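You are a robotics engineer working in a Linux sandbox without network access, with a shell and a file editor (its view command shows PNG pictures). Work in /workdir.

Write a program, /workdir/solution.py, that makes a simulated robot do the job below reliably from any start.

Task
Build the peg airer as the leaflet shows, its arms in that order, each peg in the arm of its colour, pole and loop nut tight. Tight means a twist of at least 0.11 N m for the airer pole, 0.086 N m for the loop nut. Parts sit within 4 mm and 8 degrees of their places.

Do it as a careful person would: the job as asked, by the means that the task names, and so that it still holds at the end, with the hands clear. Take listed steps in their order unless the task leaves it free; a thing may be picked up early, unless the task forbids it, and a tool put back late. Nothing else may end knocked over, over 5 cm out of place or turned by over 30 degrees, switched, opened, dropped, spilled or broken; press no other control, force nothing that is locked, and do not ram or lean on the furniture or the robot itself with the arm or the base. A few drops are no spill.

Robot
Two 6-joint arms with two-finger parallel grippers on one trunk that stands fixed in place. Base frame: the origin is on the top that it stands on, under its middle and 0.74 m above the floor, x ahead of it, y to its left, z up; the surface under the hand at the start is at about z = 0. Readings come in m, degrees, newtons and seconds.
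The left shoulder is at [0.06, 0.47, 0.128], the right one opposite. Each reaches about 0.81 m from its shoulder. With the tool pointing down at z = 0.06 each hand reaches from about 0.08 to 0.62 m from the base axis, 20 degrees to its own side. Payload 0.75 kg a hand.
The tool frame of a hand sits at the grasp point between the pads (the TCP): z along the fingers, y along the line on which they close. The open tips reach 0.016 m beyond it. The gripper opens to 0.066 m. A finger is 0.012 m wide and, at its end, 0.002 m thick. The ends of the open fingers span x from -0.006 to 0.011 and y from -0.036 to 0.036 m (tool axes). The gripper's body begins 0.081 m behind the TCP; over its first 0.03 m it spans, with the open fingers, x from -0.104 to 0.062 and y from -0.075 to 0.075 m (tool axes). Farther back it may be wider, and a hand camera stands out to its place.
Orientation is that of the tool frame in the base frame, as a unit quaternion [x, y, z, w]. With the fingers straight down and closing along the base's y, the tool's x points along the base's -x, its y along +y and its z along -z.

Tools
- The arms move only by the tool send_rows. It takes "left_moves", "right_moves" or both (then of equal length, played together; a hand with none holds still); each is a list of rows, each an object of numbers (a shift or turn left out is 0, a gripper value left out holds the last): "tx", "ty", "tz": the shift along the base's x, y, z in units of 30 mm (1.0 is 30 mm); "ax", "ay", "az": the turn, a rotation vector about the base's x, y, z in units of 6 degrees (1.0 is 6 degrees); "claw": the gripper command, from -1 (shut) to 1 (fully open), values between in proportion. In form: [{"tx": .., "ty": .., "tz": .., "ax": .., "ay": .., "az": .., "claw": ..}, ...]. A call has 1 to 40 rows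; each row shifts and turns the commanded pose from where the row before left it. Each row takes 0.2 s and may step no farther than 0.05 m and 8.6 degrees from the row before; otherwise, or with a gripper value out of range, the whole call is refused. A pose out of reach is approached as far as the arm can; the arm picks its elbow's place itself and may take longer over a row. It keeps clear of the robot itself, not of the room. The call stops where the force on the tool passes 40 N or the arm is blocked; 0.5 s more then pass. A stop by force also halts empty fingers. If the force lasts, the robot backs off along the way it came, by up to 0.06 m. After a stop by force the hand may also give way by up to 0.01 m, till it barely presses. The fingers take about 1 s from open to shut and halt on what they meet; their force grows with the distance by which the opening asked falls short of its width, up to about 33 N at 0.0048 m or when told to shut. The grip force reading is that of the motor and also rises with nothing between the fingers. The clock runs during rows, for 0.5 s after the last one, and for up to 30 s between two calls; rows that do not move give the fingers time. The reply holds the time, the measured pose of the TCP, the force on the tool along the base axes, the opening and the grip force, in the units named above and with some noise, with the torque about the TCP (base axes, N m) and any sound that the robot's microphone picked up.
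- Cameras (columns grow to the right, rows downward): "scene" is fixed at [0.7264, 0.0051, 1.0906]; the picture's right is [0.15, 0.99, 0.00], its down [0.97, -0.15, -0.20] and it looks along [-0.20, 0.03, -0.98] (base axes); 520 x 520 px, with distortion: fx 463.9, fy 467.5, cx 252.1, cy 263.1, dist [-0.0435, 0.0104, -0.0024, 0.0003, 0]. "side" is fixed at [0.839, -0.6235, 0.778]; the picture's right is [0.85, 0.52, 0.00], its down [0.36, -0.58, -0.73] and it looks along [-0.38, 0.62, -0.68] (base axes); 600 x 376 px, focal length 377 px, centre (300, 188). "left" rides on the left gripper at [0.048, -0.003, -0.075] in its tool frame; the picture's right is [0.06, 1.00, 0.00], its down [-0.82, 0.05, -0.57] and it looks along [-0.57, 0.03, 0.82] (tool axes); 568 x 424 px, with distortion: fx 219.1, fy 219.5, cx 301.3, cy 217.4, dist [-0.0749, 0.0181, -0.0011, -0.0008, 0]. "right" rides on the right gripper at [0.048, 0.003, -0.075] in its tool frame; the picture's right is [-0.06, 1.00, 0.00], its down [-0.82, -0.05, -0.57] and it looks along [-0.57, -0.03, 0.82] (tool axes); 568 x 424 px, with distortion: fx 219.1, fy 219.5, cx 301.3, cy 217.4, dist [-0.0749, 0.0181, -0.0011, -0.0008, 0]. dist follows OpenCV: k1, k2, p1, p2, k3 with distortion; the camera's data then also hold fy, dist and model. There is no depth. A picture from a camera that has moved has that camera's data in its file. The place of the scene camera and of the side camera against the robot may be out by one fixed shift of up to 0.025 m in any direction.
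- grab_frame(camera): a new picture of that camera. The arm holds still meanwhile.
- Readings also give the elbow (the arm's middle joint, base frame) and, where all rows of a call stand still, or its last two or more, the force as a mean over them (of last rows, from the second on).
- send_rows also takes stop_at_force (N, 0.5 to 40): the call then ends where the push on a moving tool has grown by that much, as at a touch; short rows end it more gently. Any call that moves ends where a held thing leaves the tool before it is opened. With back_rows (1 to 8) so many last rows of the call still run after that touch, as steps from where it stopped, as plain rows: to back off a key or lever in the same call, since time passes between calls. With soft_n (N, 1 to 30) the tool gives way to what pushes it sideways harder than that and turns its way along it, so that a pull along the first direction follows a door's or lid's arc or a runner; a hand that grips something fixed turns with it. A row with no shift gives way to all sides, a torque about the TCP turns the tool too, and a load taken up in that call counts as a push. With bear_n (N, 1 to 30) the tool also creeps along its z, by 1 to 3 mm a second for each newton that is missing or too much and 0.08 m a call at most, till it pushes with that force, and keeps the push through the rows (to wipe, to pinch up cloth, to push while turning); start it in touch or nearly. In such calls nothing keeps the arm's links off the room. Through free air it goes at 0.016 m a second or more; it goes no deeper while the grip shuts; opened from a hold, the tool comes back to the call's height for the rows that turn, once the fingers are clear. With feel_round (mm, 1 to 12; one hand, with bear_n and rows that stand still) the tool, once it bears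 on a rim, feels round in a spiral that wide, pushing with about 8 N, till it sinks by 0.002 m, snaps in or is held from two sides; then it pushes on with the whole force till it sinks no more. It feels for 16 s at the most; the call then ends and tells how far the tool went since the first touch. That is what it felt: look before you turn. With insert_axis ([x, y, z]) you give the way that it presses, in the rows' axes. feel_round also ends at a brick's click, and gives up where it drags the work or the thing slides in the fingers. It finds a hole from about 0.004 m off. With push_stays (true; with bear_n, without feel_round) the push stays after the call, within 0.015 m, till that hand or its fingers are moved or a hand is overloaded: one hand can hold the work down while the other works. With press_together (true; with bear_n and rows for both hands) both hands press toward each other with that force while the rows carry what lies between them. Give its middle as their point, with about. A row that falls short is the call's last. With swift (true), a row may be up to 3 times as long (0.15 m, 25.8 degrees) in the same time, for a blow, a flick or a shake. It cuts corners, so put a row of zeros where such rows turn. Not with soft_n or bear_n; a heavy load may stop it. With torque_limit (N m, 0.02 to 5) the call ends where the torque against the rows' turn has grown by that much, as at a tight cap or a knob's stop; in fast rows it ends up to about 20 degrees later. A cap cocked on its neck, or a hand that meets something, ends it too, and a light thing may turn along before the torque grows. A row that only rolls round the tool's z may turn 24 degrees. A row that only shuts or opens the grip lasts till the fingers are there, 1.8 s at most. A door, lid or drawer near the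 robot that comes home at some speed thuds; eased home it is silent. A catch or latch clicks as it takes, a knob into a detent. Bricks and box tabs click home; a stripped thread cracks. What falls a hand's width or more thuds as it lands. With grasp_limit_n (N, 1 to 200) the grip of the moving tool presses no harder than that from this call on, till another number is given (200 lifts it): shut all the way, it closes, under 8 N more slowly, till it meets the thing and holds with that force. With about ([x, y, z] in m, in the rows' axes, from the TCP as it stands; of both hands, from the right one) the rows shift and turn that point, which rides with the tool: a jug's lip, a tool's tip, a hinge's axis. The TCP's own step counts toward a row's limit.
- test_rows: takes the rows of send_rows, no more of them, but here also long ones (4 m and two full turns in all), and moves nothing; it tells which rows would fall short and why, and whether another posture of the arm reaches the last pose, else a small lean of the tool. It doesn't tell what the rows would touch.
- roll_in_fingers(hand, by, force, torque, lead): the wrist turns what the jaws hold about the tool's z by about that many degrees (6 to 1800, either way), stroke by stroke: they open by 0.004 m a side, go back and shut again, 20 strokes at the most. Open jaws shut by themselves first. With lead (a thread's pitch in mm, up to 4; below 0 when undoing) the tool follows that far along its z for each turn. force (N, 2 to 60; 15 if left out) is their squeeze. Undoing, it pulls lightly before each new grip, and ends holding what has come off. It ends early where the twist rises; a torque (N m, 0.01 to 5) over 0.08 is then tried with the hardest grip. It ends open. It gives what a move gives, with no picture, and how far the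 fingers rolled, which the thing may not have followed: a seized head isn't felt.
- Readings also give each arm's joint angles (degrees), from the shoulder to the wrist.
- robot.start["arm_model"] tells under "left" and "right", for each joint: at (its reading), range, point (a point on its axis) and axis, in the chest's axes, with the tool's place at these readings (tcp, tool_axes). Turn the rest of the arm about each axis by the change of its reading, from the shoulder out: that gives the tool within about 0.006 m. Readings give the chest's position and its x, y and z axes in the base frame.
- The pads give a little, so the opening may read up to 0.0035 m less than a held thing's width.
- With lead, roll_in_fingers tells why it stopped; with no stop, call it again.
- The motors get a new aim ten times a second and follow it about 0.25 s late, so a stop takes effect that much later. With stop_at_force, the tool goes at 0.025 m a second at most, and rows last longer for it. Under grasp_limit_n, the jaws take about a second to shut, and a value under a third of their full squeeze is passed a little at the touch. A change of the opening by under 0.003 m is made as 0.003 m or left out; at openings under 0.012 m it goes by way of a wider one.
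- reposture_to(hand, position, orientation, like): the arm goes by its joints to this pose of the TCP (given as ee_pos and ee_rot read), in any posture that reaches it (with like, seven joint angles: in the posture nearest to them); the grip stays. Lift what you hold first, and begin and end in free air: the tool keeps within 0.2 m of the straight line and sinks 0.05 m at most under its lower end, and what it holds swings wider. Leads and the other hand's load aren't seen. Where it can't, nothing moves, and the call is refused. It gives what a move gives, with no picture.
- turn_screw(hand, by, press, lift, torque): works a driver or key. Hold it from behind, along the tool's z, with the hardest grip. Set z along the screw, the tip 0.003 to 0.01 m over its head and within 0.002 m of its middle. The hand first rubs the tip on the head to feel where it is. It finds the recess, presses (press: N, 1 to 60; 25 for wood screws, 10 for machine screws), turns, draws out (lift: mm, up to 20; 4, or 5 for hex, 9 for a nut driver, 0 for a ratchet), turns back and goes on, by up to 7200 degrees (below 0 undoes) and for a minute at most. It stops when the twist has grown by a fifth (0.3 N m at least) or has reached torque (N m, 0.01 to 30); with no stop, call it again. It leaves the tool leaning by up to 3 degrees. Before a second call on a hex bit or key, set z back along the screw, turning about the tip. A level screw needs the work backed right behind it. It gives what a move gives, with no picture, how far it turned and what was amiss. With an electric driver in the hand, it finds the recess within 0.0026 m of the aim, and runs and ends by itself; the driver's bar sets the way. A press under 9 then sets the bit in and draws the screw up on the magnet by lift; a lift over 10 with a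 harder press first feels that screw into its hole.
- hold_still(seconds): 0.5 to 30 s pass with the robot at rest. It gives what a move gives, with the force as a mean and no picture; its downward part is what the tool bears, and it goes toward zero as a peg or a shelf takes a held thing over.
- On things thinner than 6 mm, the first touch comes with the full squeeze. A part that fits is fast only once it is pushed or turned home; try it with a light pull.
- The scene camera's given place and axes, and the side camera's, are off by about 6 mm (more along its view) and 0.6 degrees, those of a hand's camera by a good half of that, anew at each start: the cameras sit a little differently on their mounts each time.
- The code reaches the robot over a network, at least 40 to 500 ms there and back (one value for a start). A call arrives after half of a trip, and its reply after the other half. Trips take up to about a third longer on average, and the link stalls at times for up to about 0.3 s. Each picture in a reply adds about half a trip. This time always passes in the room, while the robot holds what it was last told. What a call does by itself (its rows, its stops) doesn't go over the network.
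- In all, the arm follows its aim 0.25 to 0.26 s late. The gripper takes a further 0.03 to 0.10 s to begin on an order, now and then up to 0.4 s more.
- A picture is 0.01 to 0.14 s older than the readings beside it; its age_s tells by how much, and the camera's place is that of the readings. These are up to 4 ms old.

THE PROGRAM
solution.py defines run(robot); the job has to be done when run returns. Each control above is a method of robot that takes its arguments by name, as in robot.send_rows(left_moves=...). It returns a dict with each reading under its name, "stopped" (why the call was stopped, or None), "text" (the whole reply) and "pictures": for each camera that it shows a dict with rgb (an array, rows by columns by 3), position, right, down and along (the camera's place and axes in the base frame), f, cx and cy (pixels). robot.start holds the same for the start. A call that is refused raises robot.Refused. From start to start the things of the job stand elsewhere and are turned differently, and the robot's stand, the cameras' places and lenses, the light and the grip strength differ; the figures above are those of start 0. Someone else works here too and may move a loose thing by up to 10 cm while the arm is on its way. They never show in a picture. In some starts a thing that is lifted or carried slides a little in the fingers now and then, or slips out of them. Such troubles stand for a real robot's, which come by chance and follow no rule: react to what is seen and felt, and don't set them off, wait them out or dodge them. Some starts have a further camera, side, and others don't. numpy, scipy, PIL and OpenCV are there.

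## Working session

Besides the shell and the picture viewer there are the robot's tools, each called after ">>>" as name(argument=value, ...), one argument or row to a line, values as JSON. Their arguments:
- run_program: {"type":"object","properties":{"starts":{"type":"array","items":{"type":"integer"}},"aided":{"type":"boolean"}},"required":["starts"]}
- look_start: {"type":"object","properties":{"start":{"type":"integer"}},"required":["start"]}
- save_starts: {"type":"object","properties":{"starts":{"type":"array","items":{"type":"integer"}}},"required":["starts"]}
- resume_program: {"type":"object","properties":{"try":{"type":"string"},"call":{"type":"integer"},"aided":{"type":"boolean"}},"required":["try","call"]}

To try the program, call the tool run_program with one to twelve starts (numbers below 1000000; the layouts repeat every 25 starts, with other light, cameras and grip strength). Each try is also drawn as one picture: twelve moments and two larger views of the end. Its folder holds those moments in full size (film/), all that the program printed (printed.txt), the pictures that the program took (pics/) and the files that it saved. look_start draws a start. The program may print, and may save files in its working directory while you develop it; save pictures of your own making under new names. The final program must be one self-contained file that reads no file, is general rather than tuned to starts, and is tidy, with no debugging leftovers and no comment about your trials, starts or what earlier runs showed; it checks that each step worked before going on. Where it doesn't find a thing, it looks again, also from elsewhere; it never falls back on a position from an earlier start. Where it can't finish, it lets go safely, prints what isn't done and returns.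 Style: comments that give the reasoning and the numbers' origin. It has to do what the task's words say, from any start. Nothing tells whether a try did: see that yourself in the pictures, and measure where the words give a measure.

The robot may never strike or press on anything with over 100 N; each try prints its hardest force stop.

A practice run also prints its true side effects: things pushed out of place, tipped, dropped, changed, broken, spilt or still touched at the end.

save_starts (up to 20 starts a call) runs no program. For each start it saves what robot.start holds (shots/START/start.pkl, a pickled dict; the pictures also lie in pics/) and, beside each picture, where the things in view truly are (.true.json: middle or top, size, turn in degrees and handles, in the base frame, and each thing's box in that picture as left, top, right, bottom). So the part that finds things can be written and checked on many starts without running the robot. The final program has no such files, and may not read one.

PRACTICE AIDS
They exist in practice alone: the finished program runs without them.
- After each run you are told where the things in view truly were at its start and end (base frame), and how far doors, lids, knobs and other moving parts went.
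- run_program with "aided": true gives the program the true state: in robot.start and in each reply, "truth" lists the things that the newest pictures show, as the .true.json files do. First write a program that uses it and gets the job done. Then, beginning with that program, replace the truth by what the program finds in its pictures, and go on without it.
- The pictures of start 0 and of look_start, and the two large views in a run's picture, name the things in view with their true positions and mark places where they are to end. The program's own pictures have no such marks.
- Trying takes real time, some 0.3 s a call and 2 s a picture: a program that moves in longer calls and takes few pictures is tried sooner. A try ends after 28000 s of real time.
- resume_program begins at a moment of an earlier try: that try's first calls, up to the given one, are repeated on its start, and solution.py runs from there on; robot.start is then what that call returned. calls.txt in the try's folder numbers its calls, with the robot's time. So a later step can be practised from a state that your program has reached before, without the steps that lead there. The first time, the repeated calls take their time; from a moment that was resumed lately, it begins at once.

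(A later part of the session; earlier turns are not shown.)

>>> run_program(
  starts=[418,32,9,2,520,539,508,511,523,551,543,503],
  aided=true,
)

```text
start 418: the program ran to its end; ended at 1156 s after 392 calls; force stops 1, the hardest at 40 N; side effects: airer pole on the floor; picture: runs/048_start418/film.png
truly, at the start (base frame, m): airer foot middle [0.445, 0.028, 0.016], turned 104.0 degrees; airer hub middle [0.512, 0.248, 0.023], turned 94.0 degrees; red airer arm middle [0.583, -0.302, 0.022], turned 103.0 degrees; red swivel peg middle [0.327, 0.371, 0.038], turned -64.0 degrees; yellow airer arm middle [0.451, -0.332, 0.022], turned 103.0 degrees; yellow swivel peg middle [0.372, 0.238, 0.038], turned -116.0 degrees; green airer arm middle [0.539, -0.312, 0.022], turned 103.0 degrees; green swivel peg middle [0.658, 0.401, 0.038], turned 170.0 degrees; blue airer arm middle [0.407, -0.343, 0.022], turned 103.0 degrees; blue swivel peg middle [0.537, 0.482, 0.038], turned -116.0 degrees; pink airer arm middle [0.495, -0.322, 0.022], turned 103.0 degrees; pink swivel peg middle [0.628, 0.447, 0.038], turned 51.0 degrees; clamp disc middle [0.594, 0.254, 0.01], turned 94.0 degrees; airer pole middle [0.5, 0.378, 0.08], turned 94.0 degrees; loop nut middle [0.586, 0.374, 0.029], turned 94.0 degrees; airer leaflet middle [0.161, -0.027, 0.133], turned 91.0 degrees
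truly, at the end (base frame, m): airer foot middle [0.372, 0.036, 0.016], turned 103.0 degrees; airer hub middle [0.499, 0.25, 0.023], turned 96.0 degrees; red airer arm middle [0.583, -0.302, 0.022], turned 103.0 degrees; red swivel peg middle [0.308, 0.362, 0.009], turned -62.0 degrees; yellow airer arm middle [0.451, -0.332, 0.022], turned 103.0 degrees; yellow swivel peg middle [0.367, 0.239, 0.038], turned -110.0 degrees; green airer arm middle [0.539, -0.312, 0.022], turned 103.0 degrees; green swivel peg middle [0.317, 0.304, 0.009], turned -104.0 degrees; blue airer arm middle [0.407, -0.343, 0.022], turned 103.0 degrees; blue swivel peg middle [0.537, 0.482, 0.038], turned -116.0 degrees; pink airer arm middle [0.495, -0.322, 0.022], turned 103.0 degrees; pink swivel peg middle [0.523, 0.357, 0.013], turned -148.0 degrees; clamp disc middle [0.469, 0.329, 0.01], turned 101.0 degrees; airer pole middle [0.763, 0.789, -0.729], turned 23.0 degrees; loop nut middle [0.465, 0.456, 0.025], turned 48.0 degrees; airer parts tray middle [0.504, 0.312, 0.037], turned 96.0 degrees
Stopped, because the left hand is held up.
Not done: the white pole is not fitted.
Not done: the white hub is not fitted.
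Not done: the red arm is not fitted.
Not done: the yellow arm is not fitted.
Not done: the green arm is not fitted.
Not done: the blue arm is not fitted.
Not done: the pink arm is not fitted.
Not done: the slate disc is not fitted.
Not done: the white nut is not fitted.
Not done: the red peg is not fitted.
Not done: the yellow peg is not fitted.
Not done: the green peg is not fitted.
Not done: the blue peg is not fitted.
Not done: the pink peg is not fitted.
['TROUBLE the white pole left the fingers', 'TROUBLE the white pole is nowhere to be seen', 'TROUBLE the white pole is nowhere to be seen', 'TROUBLE the green peg slid down to a thinner part']

start 32: the program ran to its end; ended at 1507 s after 946 calls; force stops 0; side effects: none; picture: runs/048_start32/film.png
truly, at the start (base frame, m): airer foot middle [0.493, -0.019, 0.016], turned 97.0 degrees; airer hub middle [0.507, 0.251, 0.023], turned 92.0 degrees; red airer arm middle [0.581, -0.33, 0.022], turned 75.0 degrees; red swivel peg middle [0.43, 0.501, 0.038], turned -171.0 degrees; yellow airer arm middle [0.45, -0.295, 0.022], turned 75.0 degrees; yellow swivel peg middle [0.376, 0.287, 0.038], turned 93.0 degrees; green airer arm middle [0.537, -0.318, 0.022], turned 75.0 degrees; green swivel peg middle [0.415, 0.308, 0.048], turned -74.0 degrees; blue airer arm middle [0.406, -0.284, 0.022], turned 75.0 degrees; blue swivel peg middle [0.377, 0.48, 0.038], turned -25.0 degrees; pink airer arm middle [0.493, -0.307, 0.022], turned 75.0 degrees; pink swivel peg middle [0.499, 0.468, 0.038], turned 110.0 degrees; clamp disc middle [0.589, 0.254, 0.01], turned 92.0 degrees; airer pole middle [0.499, 0.381, 0.08], turned 92.0 degrees; loop nut middle [0.584, 0.374, 0.029], turned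 92.0 degrees; airer parts tray middle [0.517, 0.311, 0.037], turned 92.0 degrees
truly, at the end (base frame, m): airer foot middle [0.379, 0.052, 0.016], turned 102.0 degrees; airer hub middle [0.379, 0.052, 0.129], turned -75.0 degrees; red airer arm middle [0.463, 0.02, 0.132], turned -21.0 degrees; red swivel peg middle [0.519, -0.001, 0.122], turned -97.0 degrees; yellow airer arm middle [0.436, 0.121, 0.132], turned 50.0 degrees; yellow swivel peg middle [0.475, 0.167, 0.122], turned 23.0 degrees; green airer arm middle [0.331, 0.127, 0.132], turned 122.0 degrees; green swivel peg middle [0.299, 0.178, 0.122], turned -100.0 degrees; blue airer arm middle [0.292, 0.029, 0.132], turned -166.0 degrees; blue swivel peg middle [0.233, 0.014, 0.123], turned -167.0 degrees; pink airer arm middle [0.374, -0.038, 0.132], turned -93.0 degrees; pink swivel peg middle [0.37, -0.098, 0.122], turned 172.0 degrees; clamp disc middle [0.379, 0.051, 0.154], turned -153.0 degrees; airer pole middle [0.379, 0.052, 0.096], turned 13.0 degrees; loop nut middle [0.379, 0.052, 0.185], turned -129.0 degrees; airer parts tray middle [0.517, 0.311, 0.037], turned 93.0 degrees
The white pole is screwed down with 0.33 N m.
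The white nut is screwed down with 0.34 N m.
['TROUBLE the left hand is held up']

start 9: the program ran to its end; ended at 1830 s after 1027 calls; force stops 0; side effects: none; picture: runs/048_start9/film.png
truly, at the start (base frame, m): airer foot middle [0.445, 0.025, 0.016], turned 120.0 degrees; airer hub middle [0.52, 0.258, 0.023], turned 95.0 degrees; red airer arm middle [0.59, -0.293, 0.022], turned 89.0 degrees; red swivel peg middle [0.487, 0.179, 0.038], turned 48.0 degrees; yellow airer arm middle [0.455, -0.29, 0.022], turned 89.0 degrees; yellow swivel peg middle [0.356, 0.245, 0.038], turned 168.0 degrees; green airer arm middle [0.545, -0.292, 0.022], turned 89.0 degrees; green swivel peg middle [0.451, 0.126, 0.01], turned -45.0 degrees; blue airer arm middle [0.41, -0.289, 0.022], turned 89.0 degrees; blue swivel peg middle [0.657, 0.139, 0.038], turned -165.0 degrees; pink airer arm middle [0.5, -0.291, 0.022], turned 89.0 degrees; pink swivel peg middle [0.349, 0.305, 0.038], turned -88.0 degrees; clamp disc middle [0.602, 0.265, 0.01], turned 95.0 degrees; airer pole middle [0.506, 0.387, 0.08], turned 95.0 degrees; loop nut middle [0.591, 0.385, 0.029], turned 95.0 degrees; airer leaflet middle [0.194, -0.039, 0.133], turned 88.0 degrees
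truly, at the end (base frame, m): airer foot middle [0.413, 0.082, 0.016], turned 113.0 degrees; airer hub middle [0.413, 0.082, 0.129], turned 108.0 degrees; red airer arm middle [0.465, 0.009, 0.132], turned -55.0 degrees; red swivel peg middle [0.5, -0.041, 0.122], turned 161.0 degrees; yellow airer arm middle [0.499, 0.11, 0.132], turned 18.0 degrees; yellow swivel peg middle [0.556, 0.128, 0.122], turned -163.0 degrees; green airer arm middle [0.414, 0.172, 0.132], turned 90.0 degrees; green swivel peg middle [0.414, 0.232, 0.122], turned 105.0 degrees; blue airer arm middle [0.328, 0.111, 0.132], turned 161.0 degrees; blue swivel peg middle [0.271, 0.13, 0.123], turned 176.0 degrees; pink airer arm middle [0.36, 0.01, 0.132], turned -127.0 degrees; pink swivel peg middle [0.324, -0.038, 0.122], turned -167.0 degrees; clamp disc middle [0.412, 0.082, 0.154], turned 157.0 degrees; airer pole middle [0.413, 0.082, 0.096], turned 141.0 degrees; loop nut middle [0.413, 0.082, 0.185], turned 2.0 degrees; airer parts tray middle [0.527, 0.316, 0.037], turned 96.0 degrees
The white pole is screwed down with 0.27 N m.
The white nut is screwed down with 0.33 N m.
[]

start 2: the program ran to its end; ended at 1776 s after 980 calls; force stops 0; side effects: none; picture: runs/048_start2/film.png
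truly, at the start (base frame, m): airer foot middle [0.467, 0.001, 0.016], turned 108.0 degrees; airer hub middle [0.498, 0.26, 0.023], turned 90.0 degrees; red airer arm middle [0.577, -0.371, 0.022], turned 77.0 degrees; red swivel peg middle [0.374, 0.303, 0.016], turned -103.0 degrees; yellow airer arm middle [0.445, -0.34, 0.022], turned 77.0 degrees; yellow swivel peg middle [0.41, 0.166, 0.038], turned 164.0 degrees; green airer arm middle [0.533, -0.361, 0.022], turned 77.0 degrees; green swivel peg middle [0.46, 0.188, 0.038], turned 4.0 degrees; blue airer arm middle [0.402, -0.33, 0.022], turned 77.0 degrees; blue swivel peg middle [0.614, 0.152, 0.038], turned -71.0 degrees; pink airer arm middle [0.489, -0.35, 0.022], turned 77.0 degrees; pink swivel peg middle [0.367, 0.398, 0.038], turned -115.0 degrees; clamp disc middle [0.58, 0.26, 0.01], turned 90.0 degrees; airer pole middle [0.495, 0.39, 0.08], turned 90.0 degrees; loop nut middle [0.58, 0.38, 0.029], turned 90.0 degrees; airer leaflet middle [0.175, 0.037, 0.133], turned 86.0 degrees
truly, at the end (base frame, m): airer foot middle [0.391, 0.051, 0.016], turned 107.0 degrees; airer hub middle [0.391, 0.051, 0.129], turned -76.0 degrees; red airer arm middle [0.474, 0.018, 0.132], turned -21.0 degrees; red swivel peg middle [0.53, -0.004, 0.122], turned -5.0 degrees; yellow airer arm middle [0.449, 0.12, 0.132], turned 50.0 degrees; yellow swivel peg middle [0.488, 0.166, 0.122], turned 57.0 degrees; green airer arm middle [0.344, 0.128, 0.132], turned 121.0 degrees; green swivel peg middle [0.313, 0.18, 0.122], turned 138.0 degrees; blue airer arm middle [0.303, 0.03, 0.132], turned -166.0 degrees; blue swivel peg middle [0.245, 0.015, 0.122], turned -117.0 degrees; pink airer arm middle [0.384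, -0.038, 0.132], turned -94.0 degrees; pink swivel peg middle [0.38, -0.099, 0.122], turned 163.0 degrees; clamp disc middle [0.391, 0.051, 0.154], turned -32.0 degrees; airer pole middle [0.391, 0.051, 0.096], turned 133.0 degrees; loop nut middle [0.391, 0.051, 0.185], turned 121.0 degrees; airer arm tray middle [0.5, -0.357, 0.012], turned 77.0 degrees
The white pole is screwed down with 0.27 N m.
The white nut is screwed down with 0.36 N m.
[]

start 520: the program ran to its end; ended at 1610 s after 947 calls; force stops 0; side effects: none; picture: runs/048_start520/film.png
truly, at the start (base frame, m): airer foot middle [0.477, -0.079, 0.016], turned 72.0 degrees; airer hub middle [0.498, 0.21, 0.023], turned 90.0 degrees; red airer arm middle [0.582, -0.335, 0.022], turned 85.0 degrees; red swivel peg middle [0.537, 0.119, 0.038], turned 164.0 degrees; yellow airer arm middle [0.448, -0.324, 0.022], turned 85.0 degrees; yellow swivel peg middle [0.617, 0.256, 0.013], turned -174.0 degrees; green airer arm middle [0.537, -0.331, 0.022], turned 85.0 degrees; green swivel peg middle [0.348, 0.345, 0.038], turned 155.0 degrees; blue airer arm middle [0.403, -0.32, 0.022], turned 85.0 degrees; blue swivel peg middle [0.371, 0.41, 0.038], turned 90.0 degrees; pink airer arm middle [0.493, -0.328, 0.022], turned 85.0 degrees; pink swivel peg middle [0.635, 0.413, 0.038], turned -67.0 degrees; clamp disc middle [0.58, 0.21, 0.01], turned 90.0 degrees; airer pole middle [0.495, 0.34, 0.08], turned 90.0 degrees; loop nut middle [0.58, 0.33, 0.029], turned 90.0 degrees; airer leaflet middle [0.187, -0.062, 0.133], turned 90.0 degrees
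truly, at the end (base frame, m): airer foot middle [0.401, 0.065, 0.016], turned 75.0 degrees; airer hub middle [0.401, 0.065, 0.129], turned 57.0 degrees; red airer arm middle [0.377, -0.022, 0.132], turned -105.0 degrees; red swivel peg middle [0.362, -0.08, 0.122], turned 80.0 degrees; yellow airer arm middle [0.476, 0.016, 0.132], turned -33.0 degrees; yellow swivel peg middle [0.526, -0.017, 0.122], turned 0.0 degrees; green airer arm middle [0.471, 0.122, 0.132], turned 39.0 degrees; green swivel peg middle [0.518, 0.16, 0.122], turned 100.0 degrees; blue airer arm middle [0.368, 0.149, 0.132], turned 112.0 degrees; blue swivel peg middle [0.345, 0.204, 0.122], turned 107.0 degrees; pink airer arm middle [0.311, 0.06, 0.132], turned -177.0 degrees; pink swivel peg middle [0.251, 0.057, 0.122], turned 163.0 degrees; clamp disc middle [0.401, 0.065, 0.154], turned -155.0 degrees; airer pole middle [0.401, 0.065, 0.096], turned -53.0 degrees; loop nut middle [0.401, 0.065, 0.185], turned -39.0 degrees; airer arm tray middle [0.504, -0.332, 0.012], turned 85.0 degrees
The white pole is screwed down with 0.29 N m.
The white nut is screwed down with 0.31 N m.
[]

start 539: the program ran to its end; ended at 1768 s after 999 calls; force stops 0; side effects: none; picture: runs/048_start539/film.png
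truly, at the start (base frame, m): airer foot middle [0.484, 0.069, 0.016], turned 95.0 degrees; airer hub middle [0.498, 0.31, 0.023], turned 90.0 degrees; red airer arm middle [0.574, -0.27, 0.022], turned 90.0 degrees; red swivel peg middle [0.329, 0.414, 0.038], turned -119.0 degrees; yellow airer arm middle [0.439, -0.271, 0.022], turned 90.0 degrees; yellow swivel peg middle [0.678, 0.187, 0.009], turned 128.0 degrees; green airer arm middle [0.529, -0.27, 0.022], turned 90.0 degrees; green swivel peg middle [0.318, 0.495, 0.038], turned -62.0 degrees; blue airer arm middle [0.394, -0.271, 0.022], turned 90.0 degrees; blue swivel peg middle [0.686, 0.32, 0.038], turned 151.0 degrees; pink airer arm middle [0.484, -0.271, 0.022], turned 90.0 degrees; pink swivel peg middle [0.478, 0.222, 0.038], turned -7.0 degrees; clamp disc middle [0.58, 0.31, 0.01], turned 90.0 degrees; airer pole middle [0.495, 0.44, 0.08], turned 90.0 degrees; loop nut middle [0.58, 0.43, 0.029], turned 90.0 degrees; airer leaflet middle [0.201, 0.087, 0.133], turned 85.0 degrees
truly, at the end (base frame, m): airer foot middle [0.412, 0.064, 0.016], turned 98.0 degrees; airer hub middle [0.412, 0.064, 0.129], turned -153.0 degrees; red airer arm middle [0.492, 0.022, 0.132], turned -27.0 degrees; red swivel peg middle [0.545, -0.005, 0.122], turned 104.0 degrees; yellow airer arm middle [0.476, 0.127, 0.132], turned 45.0 degrees; yellow swivel peg middle [0.519, 0.17, 0.122], turned 102.0 degrees; green airer arm middle [0.372, 0.144, 0.132], turned 117.0 degrees; green swivel peg middle [0.345, 0.199, 0.122], turned -137.0 degrees; blue airer arm middle [0.323, 0.05, 0.132], turned -171.0 degrees; blue swivel peg middle [0.264, 0.04, 0.122], turned 14.0 degrees; pink airer arm middle [0.396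, -0.025, 0.132], turned -100.0 degrees; pink swivel peg middle [0.386, -0.084, 0.122], turned 72.0 degrees; clamp disc middle [0.413, 0.064, 0.154], turned 76.0 degrees; airer pole middle [0.412, 0.064, 0.096], turned 137.0 degrees; loop nut middle [0.412, 0.064, 0.185], turned -40.0 degrees; airer parts tray middle [0.509, 0.369, 0.037], turned 90.0 degrees
The white pole is screwed down with 0.27 N m.
The white nut is screwed down with 0.28 N m.
[]

start 508: the program ran to its end; ended at 989 s after 408 calls; force stops 0; side effects: none; picture: runs/048_start508/film.png
truly, at the start (base frame, m): airer foot middle [0.483, 0.073, 0.016], turned 101.0 degrees; airer hub middle [0.525, 0.312, 0.023], turned 96.0 degrees; red airer arm middle [0.578, -0.297, 0.022], turned 83.0 degrees; red swivel peg middle [0.316, 0.436, 0.038], turned -58.0 degrees; yellow airer arm middle [0.444, -0.28, 0.022], turned 83.0 degrees; yellow swivel peg middle [0.388, 0.277, 0.038], turned 142.0 degrees; green airer arm middle [0.533, -0.292, 0.022], turned 83.0 degrees; green swivel peg middle [0.336, 0.366, 0.038], turned 108.0 degrees; blue airer arm middle [0.399, -0.274, 0.022], turned 83.0 degrees; blue swivel peg middle [0.625, 0.383, 0.013], turned -77.0 degrees; pink airer arm middle [0.489, -0.286, 0.022], turned 83.0 degrees; pink swivel peg middle [0.516, 0.245, 0.038], turned 14.0 degrees; clamp disc middle [0.607, 0.32, 0.01], turned 96.0 degrees; airer pole middle [0.51, 0.441, 0.08], turned 96.0 degrees; loop nut middle [0.596, 0.44, 0.029], turned 96.0 degrees; airer leaflet middle [0.216, 0.083, 0.133], turned 95.0 degrees
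truly, at the end (base frame, m): airer foot middle [0.431, 0.096, 0.016], turned 105.0 degrees; airer hub middle [0.431, 0.096, 0.129], turned 62.0 degrees; red airer arm middle [0.342, 0.083, 0.128], turned -172.0 degrees; red swivel peg middle [0.316, 0.436, 0.038], turned -58.0 degrees; yellow airer arm middle [0.278, -0.4, 0.011], turned -49.0 degrees; yellow swivel peg middle [0.388, 0.277, 0.038], turned 142.0 degrees; green airer arm middle [0.533, -0.292, 0.022], turned 83.0 degrees; green swivel peg middle [0.336, 0.366, 0.038], turned 108.0 degrees; blue airer arm middle [0.399, -0.274, 0.022], turned 83.0 degrees; blue swivel peg middle [0.624, 0.383, 0.013], turned -77.0 degrees; pink airer arm middle [0.488, -0.287, 0.022], turned 80.0 degrees; pink swivel peg middle [0.516, 0.245, 0.038], turned 14.0 degrees; clamp disc middle [0.606, 0.32, 0.01], turned 96.0 degrees; airer pole middle [0.431, 0.096, 0.096], turned -176.0 degrees; loop nut middle [0.594, 0.439, 0.029], turned 96.0 degrees; airer parts tray middle [0.531, 0.373, 0.037], turned 96.0 degrees
The white pole is screwed down with 0.28 N m.
Stopped, because the yellow arm cannot be picked up.
Not done: the yellow arm is not fitted.
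Not done: the green arm is not fitted.
Not done: the blue arm is not fitted.
Not done: the pink arm is not fitted.
Not done: the slate disc is not fitted.
Not done: the white nut is not fitted.
Not done: the red peg is not fitted.
Not done: the yellow peg is not fitted.
Not done: the green peg is not fitted.
Not done: the blue peg is not fitted.
Not done: the pink peg is not fitted.
['TROUBLE the yellow arm left the fingers', 'TROUBLE the yellow arm cannot be picked up', 'TROUBLE the yellow arm cannot be picked up', 'TROUBLE the yellow arm cannot be picked up']

start 511: the program ran to its end; ended at 1535 s after 964 calls; force stops 0; side effects: none; picture: runs/048_start511/film.png
truly, at the start (base frame, m): airer foot middle [0.467, -0.015, 0.016], turned 80.0 degrees; airer hub middle [0.498, 0.26, 0.023], turned 90.0 degrees; red airer arm middle [0.557, -0.379, 0.022], turned 73.0 degrees; red swivel peg middle [0.376, 0.143, 0.038], turned 118.0 degrees; yellow airer arm middle [0.428, -0.34, 0.022], turned 73.0 degrees; yellow swivel peg middle [0.599, 0.156, 0.038], turned -158.0 degrees; green airer arm middle [0.514, -0.366, 0.022], turned 73.0 degrees; green swivel peg middle [0.683, 0.206, 0.038], turned 10.0 degrees; blue airer arm middle [0.384, -0.327, 0.022], turned 73.0 degrees; blue swivel peg middle [0.603, 0.47, 0.038], turned -52.0 degrees; pink airer arm middle [0.471, -0.353, 0.022], turned 73.0 degrees; pink swivel peg middle [0.667, 0.247, 0.009], turned -112.0 degrees; clamp disc middle [0.58, 0.26, 0.01], turned 90.0 degrees; airer pole middle [0.495, 0.39, 0.08], turned 90.0 degrees; loop nut middle [0.58, 0.38, 0.029], turned 90.0 degrees; airer leaflet middle [0.176, -0.026, 0.133], turned 95.0 degrees
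truly, at the end (base frame, m): airer foot middle [0.385, 0.055, 0.016], turned 73.0 degrees; airer hub middle [0.385, 0.055, 0.129], turned 138.0 degrees; red airer arm middle [0.468, 0.019, 0.132], turned -24.0 degrees; red swivel peg middle [0.523, -0.005, 0.122], turned -157.0 degrees; yellow airer arm middle [0.446, 0.122, 0.132], turned 48.0 degrees; yellow swivel peg middle [0.486, 0.166, 0.122], turned -147.0 degrees; green airer arm middle [0.341, 0.134, 0.132], turned 119.0 degrees; green swivel peg middle [0.311, 0.187, 0.123], turned -38.0 degrees; blue airer arm middle [0.297, 0.037, 0.132], turned -168.0 degrees; blue swivel peg middle [0.238, 0.025, 0.122], turned 172.0 degrees; pink airer arm middle [0.375, -0.034, 0.132], turned -97.0 degrees; pink swivel peg middle [0.368, -0.094, 0.122], turned 153.0 degrees; clamp disc middle [0.385, 0.055, 0.154], turned 146.0 degrees; airer pole middle [0.385, 0.055, 0.096], turned 2.0 degrees; loop nut middle [0.385, 0.055, 0.185], turned -38.0 degrees; airer arm tray middle [0.481, -0.36, 0.012], turned 73.0 degrees
The white pole is screwed down with 0.29 N m.
The white nut is screwed down with 0.40 N m.
[]

start 523: the program ran to its end; ended at 2140 s after 1070 calls; force stops 0; side effects: none; picture: runs/048_start523/film.png
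truly, at the start (base frame, m): airer foot middle [0.464, -0.042, 0.016], turned 73.0 degrees; airer hub middle [0.485, 0.253, 0.023], turned 92.0 degrees; red airer arm middle [0.589, -0.304, 0.022], turned 84.0 degrees; red swivel peg middle [0.629, 0.152, 0.038], turned 157.0 degrees; yellow airer arm middle [0.455, -0.29, 0.022], turned 84.0 degrees; yellow swivel peg middle [0.319, 0.192, 0.038], turned -110.0 degrees; green airer arm middle [0.544, -0.3, 0.022], turned 84.0 degrees; green swivel peg middle [0.669, 0.224, 0.038], turned -38.0 degrees; blue airer arm middle [0.41, -0.286, 0.022], turned 84.0 degrees; blue swivel peg middle [0.339, 0.444, 0.038], turned -91.0 degrees; pink airer arm middle [0.5, -0.295, 0.022], turned 84.0 degrees; pink swivel peg middle [0.434, 0.446, 0.017], turned -78.0 degrees; clamp disc middle [0.567, 0.257, 0.01], turned 92.0 degrees; airer pole middle [0.477, 0.383, 0.08], turned 92.0 degrees; loop nut middle [0.562, 0.377, 0.029], turned 92.0 degrees; airer leaflet middle [0.172, 0.035, 0.133], turned 86.0 degrees
truly, at the end (base frame, m): airer foot middle [0.383, 0.048, 0.016], turned 74.0 degrees; airer hub middle [0.383, 0.049, 0.129], turned -4.0 degrees; red airer arm middle [0.467, 0.015, 0.132], turned -22.0 degrees; red swivel peg middle [0.523, -0.007, 0.122], turned 159.0 degrees; yellow airer arm middle [0.442, 0.117, 0.132], turned 49.0 degrees; yellow swivel peg middle [0.481, 0.162, 0.122], turned -46.0 degrees; green airer arm middle [0.337, 0.125, 0.132], turned 121.0 degrees; green swivel peg middle [0.306, 0.177, 0.122], turned -74.0 degrees; blue airer arm middle [0.296, 0.026, 0.132], turned -166.0 degrees; blue swivel peg middle [0.237, 0.011, 0.122], turned 152.0 degrees; pink airer arm middle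 [0.375, -0.041, 0.132], turned -96.0 degrees; pink swivel peg middle [0.369, -0.101, 0.122], turned -31.0 degrees; clamp disc middle [0.384, 0.048, 0.154], turned -158.0 degrees; airer pole middle [0.383, 0.048, 0.096], turned 90.0 degrees; loop nut middle [0.383, 0.048, 0.185], turned 21.0 degrees; airer parts tray middle [0.498, 0.315, 0.037], turned 92.0 degrees
The white pole is screwed down with 0.28 N m.
The white nut is screwed down with 0.32 N m.
['TROUBLE the white hub left the fingers', 'TROUBLE the yellow arm left the fingers']

start 551: the program ran to its end; ended at 1818 s after 1015 calls; force stops 0; side effects: none; picture: runs/048_start551/film.png
truly, at the start (base frame, m): airer foot middle [0.456, 0.003, 0.016], turned 65.0 degrees; airer hub middle [0.54, 0.257, 0.023], turned 95.0 degrees; red airer arm middle [0.567, -0.337, 0.022], turned 89.0 degrees; red swivel peg middle [0.322, 0.393, 0.038], turned -179.0 degrees; yellow airer arm middle [0.432, -0.335, 0.022], turned 89.0 degrees; yellow swivel peg middle [0.521, 0.186, 0.038], turned 119.0 degrees; green airer arm middle [0.522, -0.336, 0.022], turned 89.0 degrees; green swivel peg middle [0.584, 0.141, 0.038], turned -178.0 degrees; blue airer arm middle [0.387, -0.334, 0.022], turned 89.0 degrees; blue swivel peg middle [0.461, 0.142, 0.038], turned 73.0 degrees; pink airer arm middle [0.477, -0.335, 0.022], turned 89.0 degrees; pink swivel peg middle [0.408, 0.443, 0.038], turned -105.0 degrees; clamp disc middle [0.622, 0.265, 0.01], turned 95.0 degrees; airer pole middle [0.525, 0.386, 0.08], turned 95.0 degrees; loop nut middle [0.611, 0.384, 0.029], turned 95.0 degrees; airer leaflet middle [0.222, 0.049, 0.133], turned 95.0 degrees
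truly, at the end (base frame, m): airer foot middle [0.432, 0.092, 0.016], turned 64.0 degrees; airer hub middle [0.431, 0.092, 0.129], turned 134.0 degrees; red airer arm middle [0.511, 0.048, 0.132], turned -29.0 degrees; red swivel peg middle [0.563, 0.02, 0.122], turned -148.0 degrees; yellow airer arm middle [0.498, 0.152, 0.132], turned 42.0 degrees; yellow swivel peg middle [0.543, 0.193, 0.122], turned 117.0 degrees; green airer arm middle [0.394, 0.173, 0.132], turned 114.0 degrees; green swivel peg middle [0.369, 0.228, 0.122], turned 71.0 degrees; blue airer arm middle [0.342, 0.081, 0.132], turned -173.0 degrees; blue swivel peg middle [0.283, 0.073, 0.122], turned -120.0 degrees; pink airer arm middle [0.415, 0.003, 0.132], turned -100.0 degrees; pink swivel peg middle [0.404, -0.056, 0.122], turned -85.0 degrees; clamp disc middle [0.433, 0.092, 0.154], turned -68.0 degrees; airer pole middle [0.432, 0.092, 0.096], turned 148.0 degrees; loop nut middle [0.432, 0.092, 0.185], turned 11.0 degrees; airer arm tray middle [0.489, -0.339, 0.012], turned 89.0 degrees
The white pole is screwed down with 0.29 N m.
The white nut is screwed down with 0.30 N m.
[]

start 543: the program ran to its end; ended at 1443 s after 924 calls; force stops 0; side effects: none; picture: runs/048_start543/film.png
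truly, at the start (base frame, m): airer foot middle [0.445, 0.028, 0.016], turned 104.0 degrees; airer hub middle [0.512, 0.248, 0.023], turned 94.0 degrees; red airer arm middle [0.583, -0.302, 0.022], turned 103.0 degrees; red swivel peg middle [0.327, 0.371, 0.038], turned -64.0 degrees; yellow airer arm middle [0.451, -0.332, 0.022], turned 103.0 degrees; yellow swivel peg middle [0.372, 0.238, 0.038], turned -116.0 degrees; green airer arm middle [0.539, -0.312, 0.022], turned 103.0 degrees; green swivel peg middle [0.658, 0.401, 0.038], turned 170.0 degrees; blue airer arm middle [0.407, -0.342, 0.022], turned 103.0 degrees; blue swivel peg middle [0.537, 0.482, 0.038], turned -116.0 degrees; pink airer arm middle [0.495, -0.322, 0.022], turned 103.0 degrees; pink swivel peg middle [0.628, 0.447, 0.038], turned 51.0 degrees; clamp disc middle [0.594, 0.254, 0.01], turned 94.0 degrees; airer pole middle [0.5, 0.378, 0.08], turned 94.0 degrees; loop nut middle [0.586, 0.374, 0.029], turned 94.0 degrees; airer parts tray middle [0.52, 0.309, 0.037], turned 94.0 degrees
truly, at the end (base frame, m): airer foot middle [0.375, 0.035, 0.016], turned 106.0 degrees; airer hub middle [0.374, 0.035, 0.129], turned 145.0 degrees; red airer arm middle [0.461, 0.01, 0.132], turned -16.0 degrees; red swivel peg middle [0.518, -0.007, 0.122], turned -176.0 degrees; yellow airer arm middle [0.426, 0.109, 0.132], turned 55.0 degrees; yellow swivel peg middle [0.461, 0.158, 0.122], turned 179.0 degrees; green airer arm middle [0.321, 0.108, 0.132], turned 126.0 degrees; green swivel peg middle [0.286, 0.156, 0.122], turned 164.0 degrees; blue airer arm middle [0.289, 0.006, 0.132], turned -161.0 degrees; blue swivel peg middle [0.232, -0.013, 0.122], turned 107.0 degrees; pink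 airer arm middle [0.377, -0.055, 0.132], turned -88.0 degrees; pink swivel peg middle [0.378, -0.115, 0.122], turned -62.0 degrees; clamp disc middle [0.374, 0.035, 0.154], turned -70.0 degrees; airer pole middle [0.375, 0.035, 0.096], turned -19.0 degrees; loop nut middle [0.375, 0.035, 0.185], turned -147.0 degrees; airer arm tray middle [0.508, -0.323, 0.012], turned 103.0 degrees
The white pole is screwed down with 0.30 N m.
The white nut is screwed down with 0.28 N m.
['TROUBLE the fingers missed the slate foot']

start 503: the program ran to its end; ended at 1642 s after 1015 calls; force stops 0; side effects: none; picture: runs/048_start503/film.png
truly, at the start (base frame, m): airer foot middle [0.455, -0.002, 0.016], turned 80.0 degrees; airer hub middle [0.519, 0.255, 0.023], turned 89.0 degrees; red airer arm middle [0.585, -0.368, 0.022], turned 76.0 degrees; red swivel peg middle [0.659, 0.366, 0.017], turned -40.0 degrees; yellow airer arm middle [0.454, -0.336, 0.022], turned 76.0 degrees; yellow swivel peg middle [0.485, 0.191, 0.038], turned 2.0 degrees; green airer arm middle [0.541, -0.357, 0.022], turned 76.0 degrees; green swivel peg middle [0.323, 0.408, 0.038], turned 21.0 degrees; blue airer arm middle [0.41, -0.326, 0.022], turned 76.0 degrees; blue swivel peg middle [0.673, 0.201, 0.038], turned -80.0 degrees; pink airer arm middle [0.498, -0.347, 0.022], turned 76.0 degrees; pink swivel peg middle [0.443, 0.146, 0.038], turned -97.0 degrees; clamp disc middle [0.601, 0.254, 0.01], turned 89.0 degrees; airer pole middle [0.519, 0.385, 0.08], turned 89.0 degrees; loop nut middle [0.603, 0.373, 0.029], turned 89.0 degrees; airer leaflet middle [0.19, 0.048, 0.133], turned 89.0 degrees
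truly, at the end (base frame, m): airer foot middle [0.409, 0.063, 0.016], turned 79.0 degrees; airer hub middle [0.409, 0.063, 0.129], turned -69.0 degrees; red airer arm middle [0.495, 0.039, 0.132], turned -16.0 degrees; red swivel peg middle [0.554, 0.023, 0.122], turned 5.0 degrees; yellow airer arm middle [0.458, 0.138, 0.132], turned 57.0 degrees; yellow swivel peg middle [0.491, 0.189, 0.122], turned 56.0 degrees; green airer arm middle [0.352, 0.133, 0.132], turned 129.0 degrees; green swivel peg middle [0.315, 0.18, 0.122], turned -8.0 degrees; blue airer arm middle [0.325, 0.03, 0.132], turned -158.0 degrees; blue swivel peg middle [0.27, 0.008, 0.122], turned -170.0 degrees; pink airer arm middle [0.414, -0.027, 0.132], turned -86.0 degrees; pink swivel peg middle [0.418, -0.087, 0.122], turned 20.0 degrees; clamp disc middle [0.409, 0.063, 0.154], turned -74.0 degrees; airer pole middle [0.409, 0.063, 0.096], turned 105.0 degrees; loop nut middle [0.409, 0.063, 0.185], turned 29.0 degrees; airer arm tray middle [0.508, -0.353, 0.012], turned 76.0 degrees
The white pole is screwed down with 0.28 N m.
The white nut is screwed down with 0.33 N m.
['TROUBLE the fingers missed the slate foot']
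```

```bash
cd /workdir; grep -v -E "settle|bear" runs/048_start418/log.txt | cut -c1-190 | head -90
```

```text
106 c52 p24 matches 7045 2601 240 9.71
106 c52 p24 leaflet 0.89 16 [ -11.2 93.2 158.3 -116. -33.1] ('red', 'yellow', 'green', 'blue', 'pink')
106 c52 p24 survey wrong []
106 c52 p24 spot [369. 41. 0.]
106 c52 p24 near yellow peg 189.54 False
106 c52 p24 drag [-71.7 6.2 0. ]
106 c52 p24 plan left 2.51 8 114
143 c54 p25 refit slate foot 0.88  60 [ 0.3 -1.6 -0.7 0.1 0. -0. ] | err [0.3, -0.9, -0.7] tilt 0/0
149 c58 p25 grip slate foot 7.0
163 c69 p26 refit slate foot 0.75  58 [-0.03 -0.54 0. 0. 0. 0. ] | err [1.4, -1.5, 0.0] tilt 0/0
163 c69 p26 drag [4.9 1.6 0. ]
163 c69 p26 plan left 2.12 0 282
166 c71 p27 refit slate foot 0.92  66 [-0.29 -0.17 -0.65 0.07 0.03 -0. ] | err [1.1, -1.7, -0.7] tilt 0/0
174 c77 p27 grip slate foot 7.0
185 c86 p28 refit slate foot 0.67  68 [0.06 0.08 0. 0. 0. 0. ] | err [0.8, -1.3, 0.0] tilt 0/0
185 c86 p28 drag [0.53 0.4 0. ]
185 c86 p28 mount white pole
185 c86 p28 direct white pole 0.9 0 (0.008, False) 0 False
191 c88 p29 refit white pole 0.92  58 [-0.24 -0.15 0.03 -0. -0.01 -0. ] | err [-0.2, -0.7, 0.9] tilt 0/0
201 c95 p29 grip white pole 20.7
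204 c97 p29 STOP stopped in row 6 (left hand): the held thing left the tool; the commanded pose is now the measured one 
207 c100 p29 TROUBLE the white pole left the fingers
207 c100 p29 mount white pole
207 c100 p29 SEARCH white pole
384 c153 p53 TROUBLE the white pole is nowhere to be seen
384 c153 p53 mount white pole
384 c153 p53 SEARCH white pole
572 c206 p77 TROUBLE the white pole is nowhere to be seen
572 c206 p77 mount white pole
572 c206 p77 SEARCH white pole | err [190.7, -43.0, -51.0] tilt 85/44
659 c232 p89 refit grey arm tray 0.85  418 [ 0.2 -1.6 0.2 -0.1 -0. -0.2]
659 c232 p89 refit red arm 0.76  242 [-0.69 0.16 -0. 0. 0.02 -0.01] | err [-1.1, 1.1, 0.9] tilt 0/0
659 c232 p89 refit yellow arm 0.67  178 [ 1.1 2.1 -0. -0. -0. 0.9] | err [0.3, 2.3, 0.3] tilt 0/0
659 c232 p89 refit green arm 0.89  278 [ 0.68 0.15 0.06 -0. 0.02 0.33] | err [0.1, 0.7, 0.5] tilt 0/0
659 c232 p89 refit blue arm 0.86  175 [-1.1 -0.6 0. 0. -0. -0. ] | err [-0.7, 0.6, 0.2] tilt 0/0
659 c232 p89 refit pink arm 0.83  217 [-0.47 0.83 -0.01 -0.04 -0.02 0.01] | err [-0.5, 1.5, 0.2] tilt 0/0
659 c232 p89 refit grey parts tray 0.65  1184 [ 0.06 0.25 0.47 0.1 -0.34 0.05]
659 c232 p89 refit white hub 0.95  647 [ 0.14 -0.01 0.03 0.03 0.04 -0.04] | err [0.0, 0.1, -0.2] tilt 0/0
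659 c232 p89 refit white nut 0.84  434 [ 0.18 -0.13 0.09 0.01 -0.04 -0.06] | err [0.0, -0.7, 0.7] tilt 0/0
659 c232 p89 refit slate disc 0.79  224 [ 0.23 0.06 0. -0. -0.02 0. ] | err [0.5, -0.1, -0.7] tilt 0/0
659 c232 p89 refit red peg 0.85  682 [-0.06 -0. -0.11 -0.01 0.01 0. ] | err [-0.1, -0.6, -0.4] tilt 0/0
659 c232 p89 refit yellow peg 0.53  719 [-0.19 -0.09 0.02 -0.02 0.08 0.02] | err [0.8, -0.3, 1.0] tilt 0/0
659 c232 p89 refit green peg 0.89  626 [ 0.04 -0.04 -0.17 0.05 0.03 -0. ] | err [-0.4, -0.8, -0.7] tilt 0/0
659 c232 p89 refit blue peg 0.84  576 [-0.05 -0.3 -0.17 0.02 -0.03 0. ] | err [-0.1, -0.7, -0.8] tilt 0/0
659 c232 p89 refit pink peg 0.74  681 [-0.08 -0.12 0. -0.03 -0.01 -0. ] | err [-0.7, -1.4, 0.3] tilt 0/0
659 c232 p89 via green peg [406.3 393.4 9.5] 1.0 8.89 24 0.03 0 False
694 c234 p90 refit green peg 0.61  89 [ 0.5 -0.17 -0.05 -0.09 -0.01 0.1 ] | err [0.1, -1.0, -0.8] tilt 0/0
703 c240 p90 grip green peg 24.4
711 c244 p91 refit green peg 0.7 [39, 22, -1] 72 [-0.4 0.1 -0.7 -1.1 -3.5 0.4] | err [0.9, -1.9, -0.2] tilt 4/6
711 c244 p91 refit grey parts tray 0.54  62 [-0.13 -0.31 0.01 -0.01 -0. -0.16] | err [0.8, -1.0, 0.5] tilt 0/0
715 c247 p92 refit green peg 0.36 [12, 5, 4] 69 [-4.5 0.2 -4.4 -0.4 0.4 0.2] | err [6.5, -3.2, -1.8] tilt 4/4
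715 c247 p92 refit grey parts tray 0.53  122 [-0.53 -0.58 0.01 -0.01 -0. -0.12] | err [0.5, -0.2, 0.5] tilt 0/0
718 c248 p92 STOP stopped in row 6 (left hand): the force on the tool passed its limit at 40 N (the readings are from after the stop); the commanded pose is now the measured one 
720 c251 p92 TROUBLE the green peg slid down to a thinner part
731 c261 p92 seat 10 [50.7, 50.8, 50.6, 50.7, 50.8] [[-0.6, -0.8, 50.7, 3.5]] floor 0.0
737 c265 p92 mount white pole
737 c265 p92 via pink peg [520. 398.1 11. ] 0.09 9.23 -56 0.03 0 False
775 c268 p93 refit pink peg 0.52  81 [-0.4 3.9 0. 0. 0. 0. ] | err [-0.1, -0.5, 0.4] tilt 0/0
784 c275 p93 grip pink peg 24.4
798 c280 p94 refit pink peg 0.76 [38, 25, 15] 62 [-0.1 -0.1 -0.2 0.3 -1.8 0.5] | err [1.5, -0.7, 1.6] tilt 87/85
803 c284 p94 seat 3 [-982.7, -982.7] [[0.4, 0.1, -982.7, 0.0]] floor -983.24
808 c288 p94 direct white pole 16.95 -30 (0.008, False) 0 False
820 c292 p95 refit white pole 0.35  43 [-9.3 -1.3 -0. 0.1 -0.1 0.1] | err [204.7, -32.0, -52.0] tilt 85/44
820 c292 p95 SEARCH white pole | err [199.6, -69.8, -59.1] tilt 91/44
899 c318 p107 refit grey arm tray 0.87  410 [ 0.05 -0.03 0.09 -0.07 -0.03 -0.04]
899 c318 p107 refit red arm 0.74  229 [-0.02 -0.05 -0.03 -0.02 0.02 0.04] | err [-1.1, 1.1, 0.9] tilt 0/0
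899 c318 p107 refit yellow arm 0.71  179 [ 0.06 -0.02 0.02 0.01 -0.01 0.01] | err [0.4, 2.2, 0.4] tilt 0/0
899 c318 p107 refit green arm 0.89  266 [-0.07 0.23 0.03 -0.02 0.01 -0.05] | err [0.1, 1.0, 0.5] tilt 0/0
899 c318 p107 refit blue arm 0.83  175 [-0.24 0.01 0.01 -0.01 -0. -0.02] | err [-0.9, 0.6, 0.2] tilt 0/0
899 c318 p107 refit pink arm 0.83  208 [ 0.05 0.13 -0.01 -0.01 -0. 0.18] | err [-0.7, 1.5, 0.2] tilt 0/0
899 c318 p107 refit grey parts tray 0.65  1170 [-11.8 0.5 0.3 -0. -0.2 2.7] | err [-0.5, -0.7, 0.8] tilt 1/0
899 c318 p107 refit white hub 0.94  671 [-8.8 -0.5 -0.2 0. 0. 2.2] | err [0.2, -0.4, -0.3] tilt 0/0
899 c318 p107 refit white nut 0.89  415 [-14.6 2.7 -0. 0. -0. 1.4] | err [0.4, 0.1, 0.7] tilt 0/0
899 c318 p107 refit slate disc 0.72  231 [-9.1 3.1 -0. -0. -0. 0. ] | err [0.4, -0.0, -0.7] tilt 0/0
899 c318 p107 refit red peg 0.19  662 [-2. -1.1 0.1 0. 0. -0. ] | err [18.9, 8.4, 28.6] tilt 0/82
899 c318 p107 REVIEW red peg False | err [0.1, 0.1, 0.7] tilt 84/82
899 c318 p107 refit yellow peg 0.49  647 [-0.29 -0.22 -0.13 -0.03 0.19 0.03] | err [0.7, -0.5, 0.8] tilt 0/0
899 c318 p107 refit green peg 0.0  504 [ 0.01 -0.08 -0. 0. -0. 0. ] | err [100.1, 76.9, 85.5] tilt 5/82
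899 c318 p107 REVIEW green peg False | err [-1.1, -0.6, 0.8] tilt 82/82
899 c318 p107 refit blue peg 0.82  576 [ 0.17 0.22 -0.17 0.02 -0.04 -0. ] | err [0.1, -0.5, -0.9] tilt 0/0
899 c318 p107 refit pink peg 0.59  674 [-4.3 0.9 -0.3 0. -0. 3.2] | err [-0.7, -0.2, 1.6] tilt 85/83
899 c318 p107 via slate disc [460. 340. 4.] 1.0 11.27 5 0.05 0 True
936 c320 p108 refit slate disc 0.71  47 [ 0.66 -0.52 0.02 -0. 0. 0. ] | err [1.1, -0.5, -0.7] tilt 0/0
945 c327 p108 grip slate disc 52.5
954 c331 p109 refit slate disc 0.81  37 [ 1.8 0. -1.2 -0. -1.5 0. ] | err [0.1, -1.5, -0.0] tilt 3/2
959 c335 p109 seat 3 [-988.3, -988.9] [[-0.2, -0.1, -988.9, 0.0]] floor -988.96
964 c339 p109 SOUND thud
964 c339 p109 via white nut [460. 460. 0.] 1.0 10.29 0 0.03 0 False
1000 c342 p110 refit white nut 0.91  51 [-6.5 8. 0. -0. -0. 0.4] | err [-0.1, -0.9, 0.7] tilt 0/0
1000 c342 p110 via white nut [460. 460. 0.] 1.0 10.48 0 0.03 0 False
```

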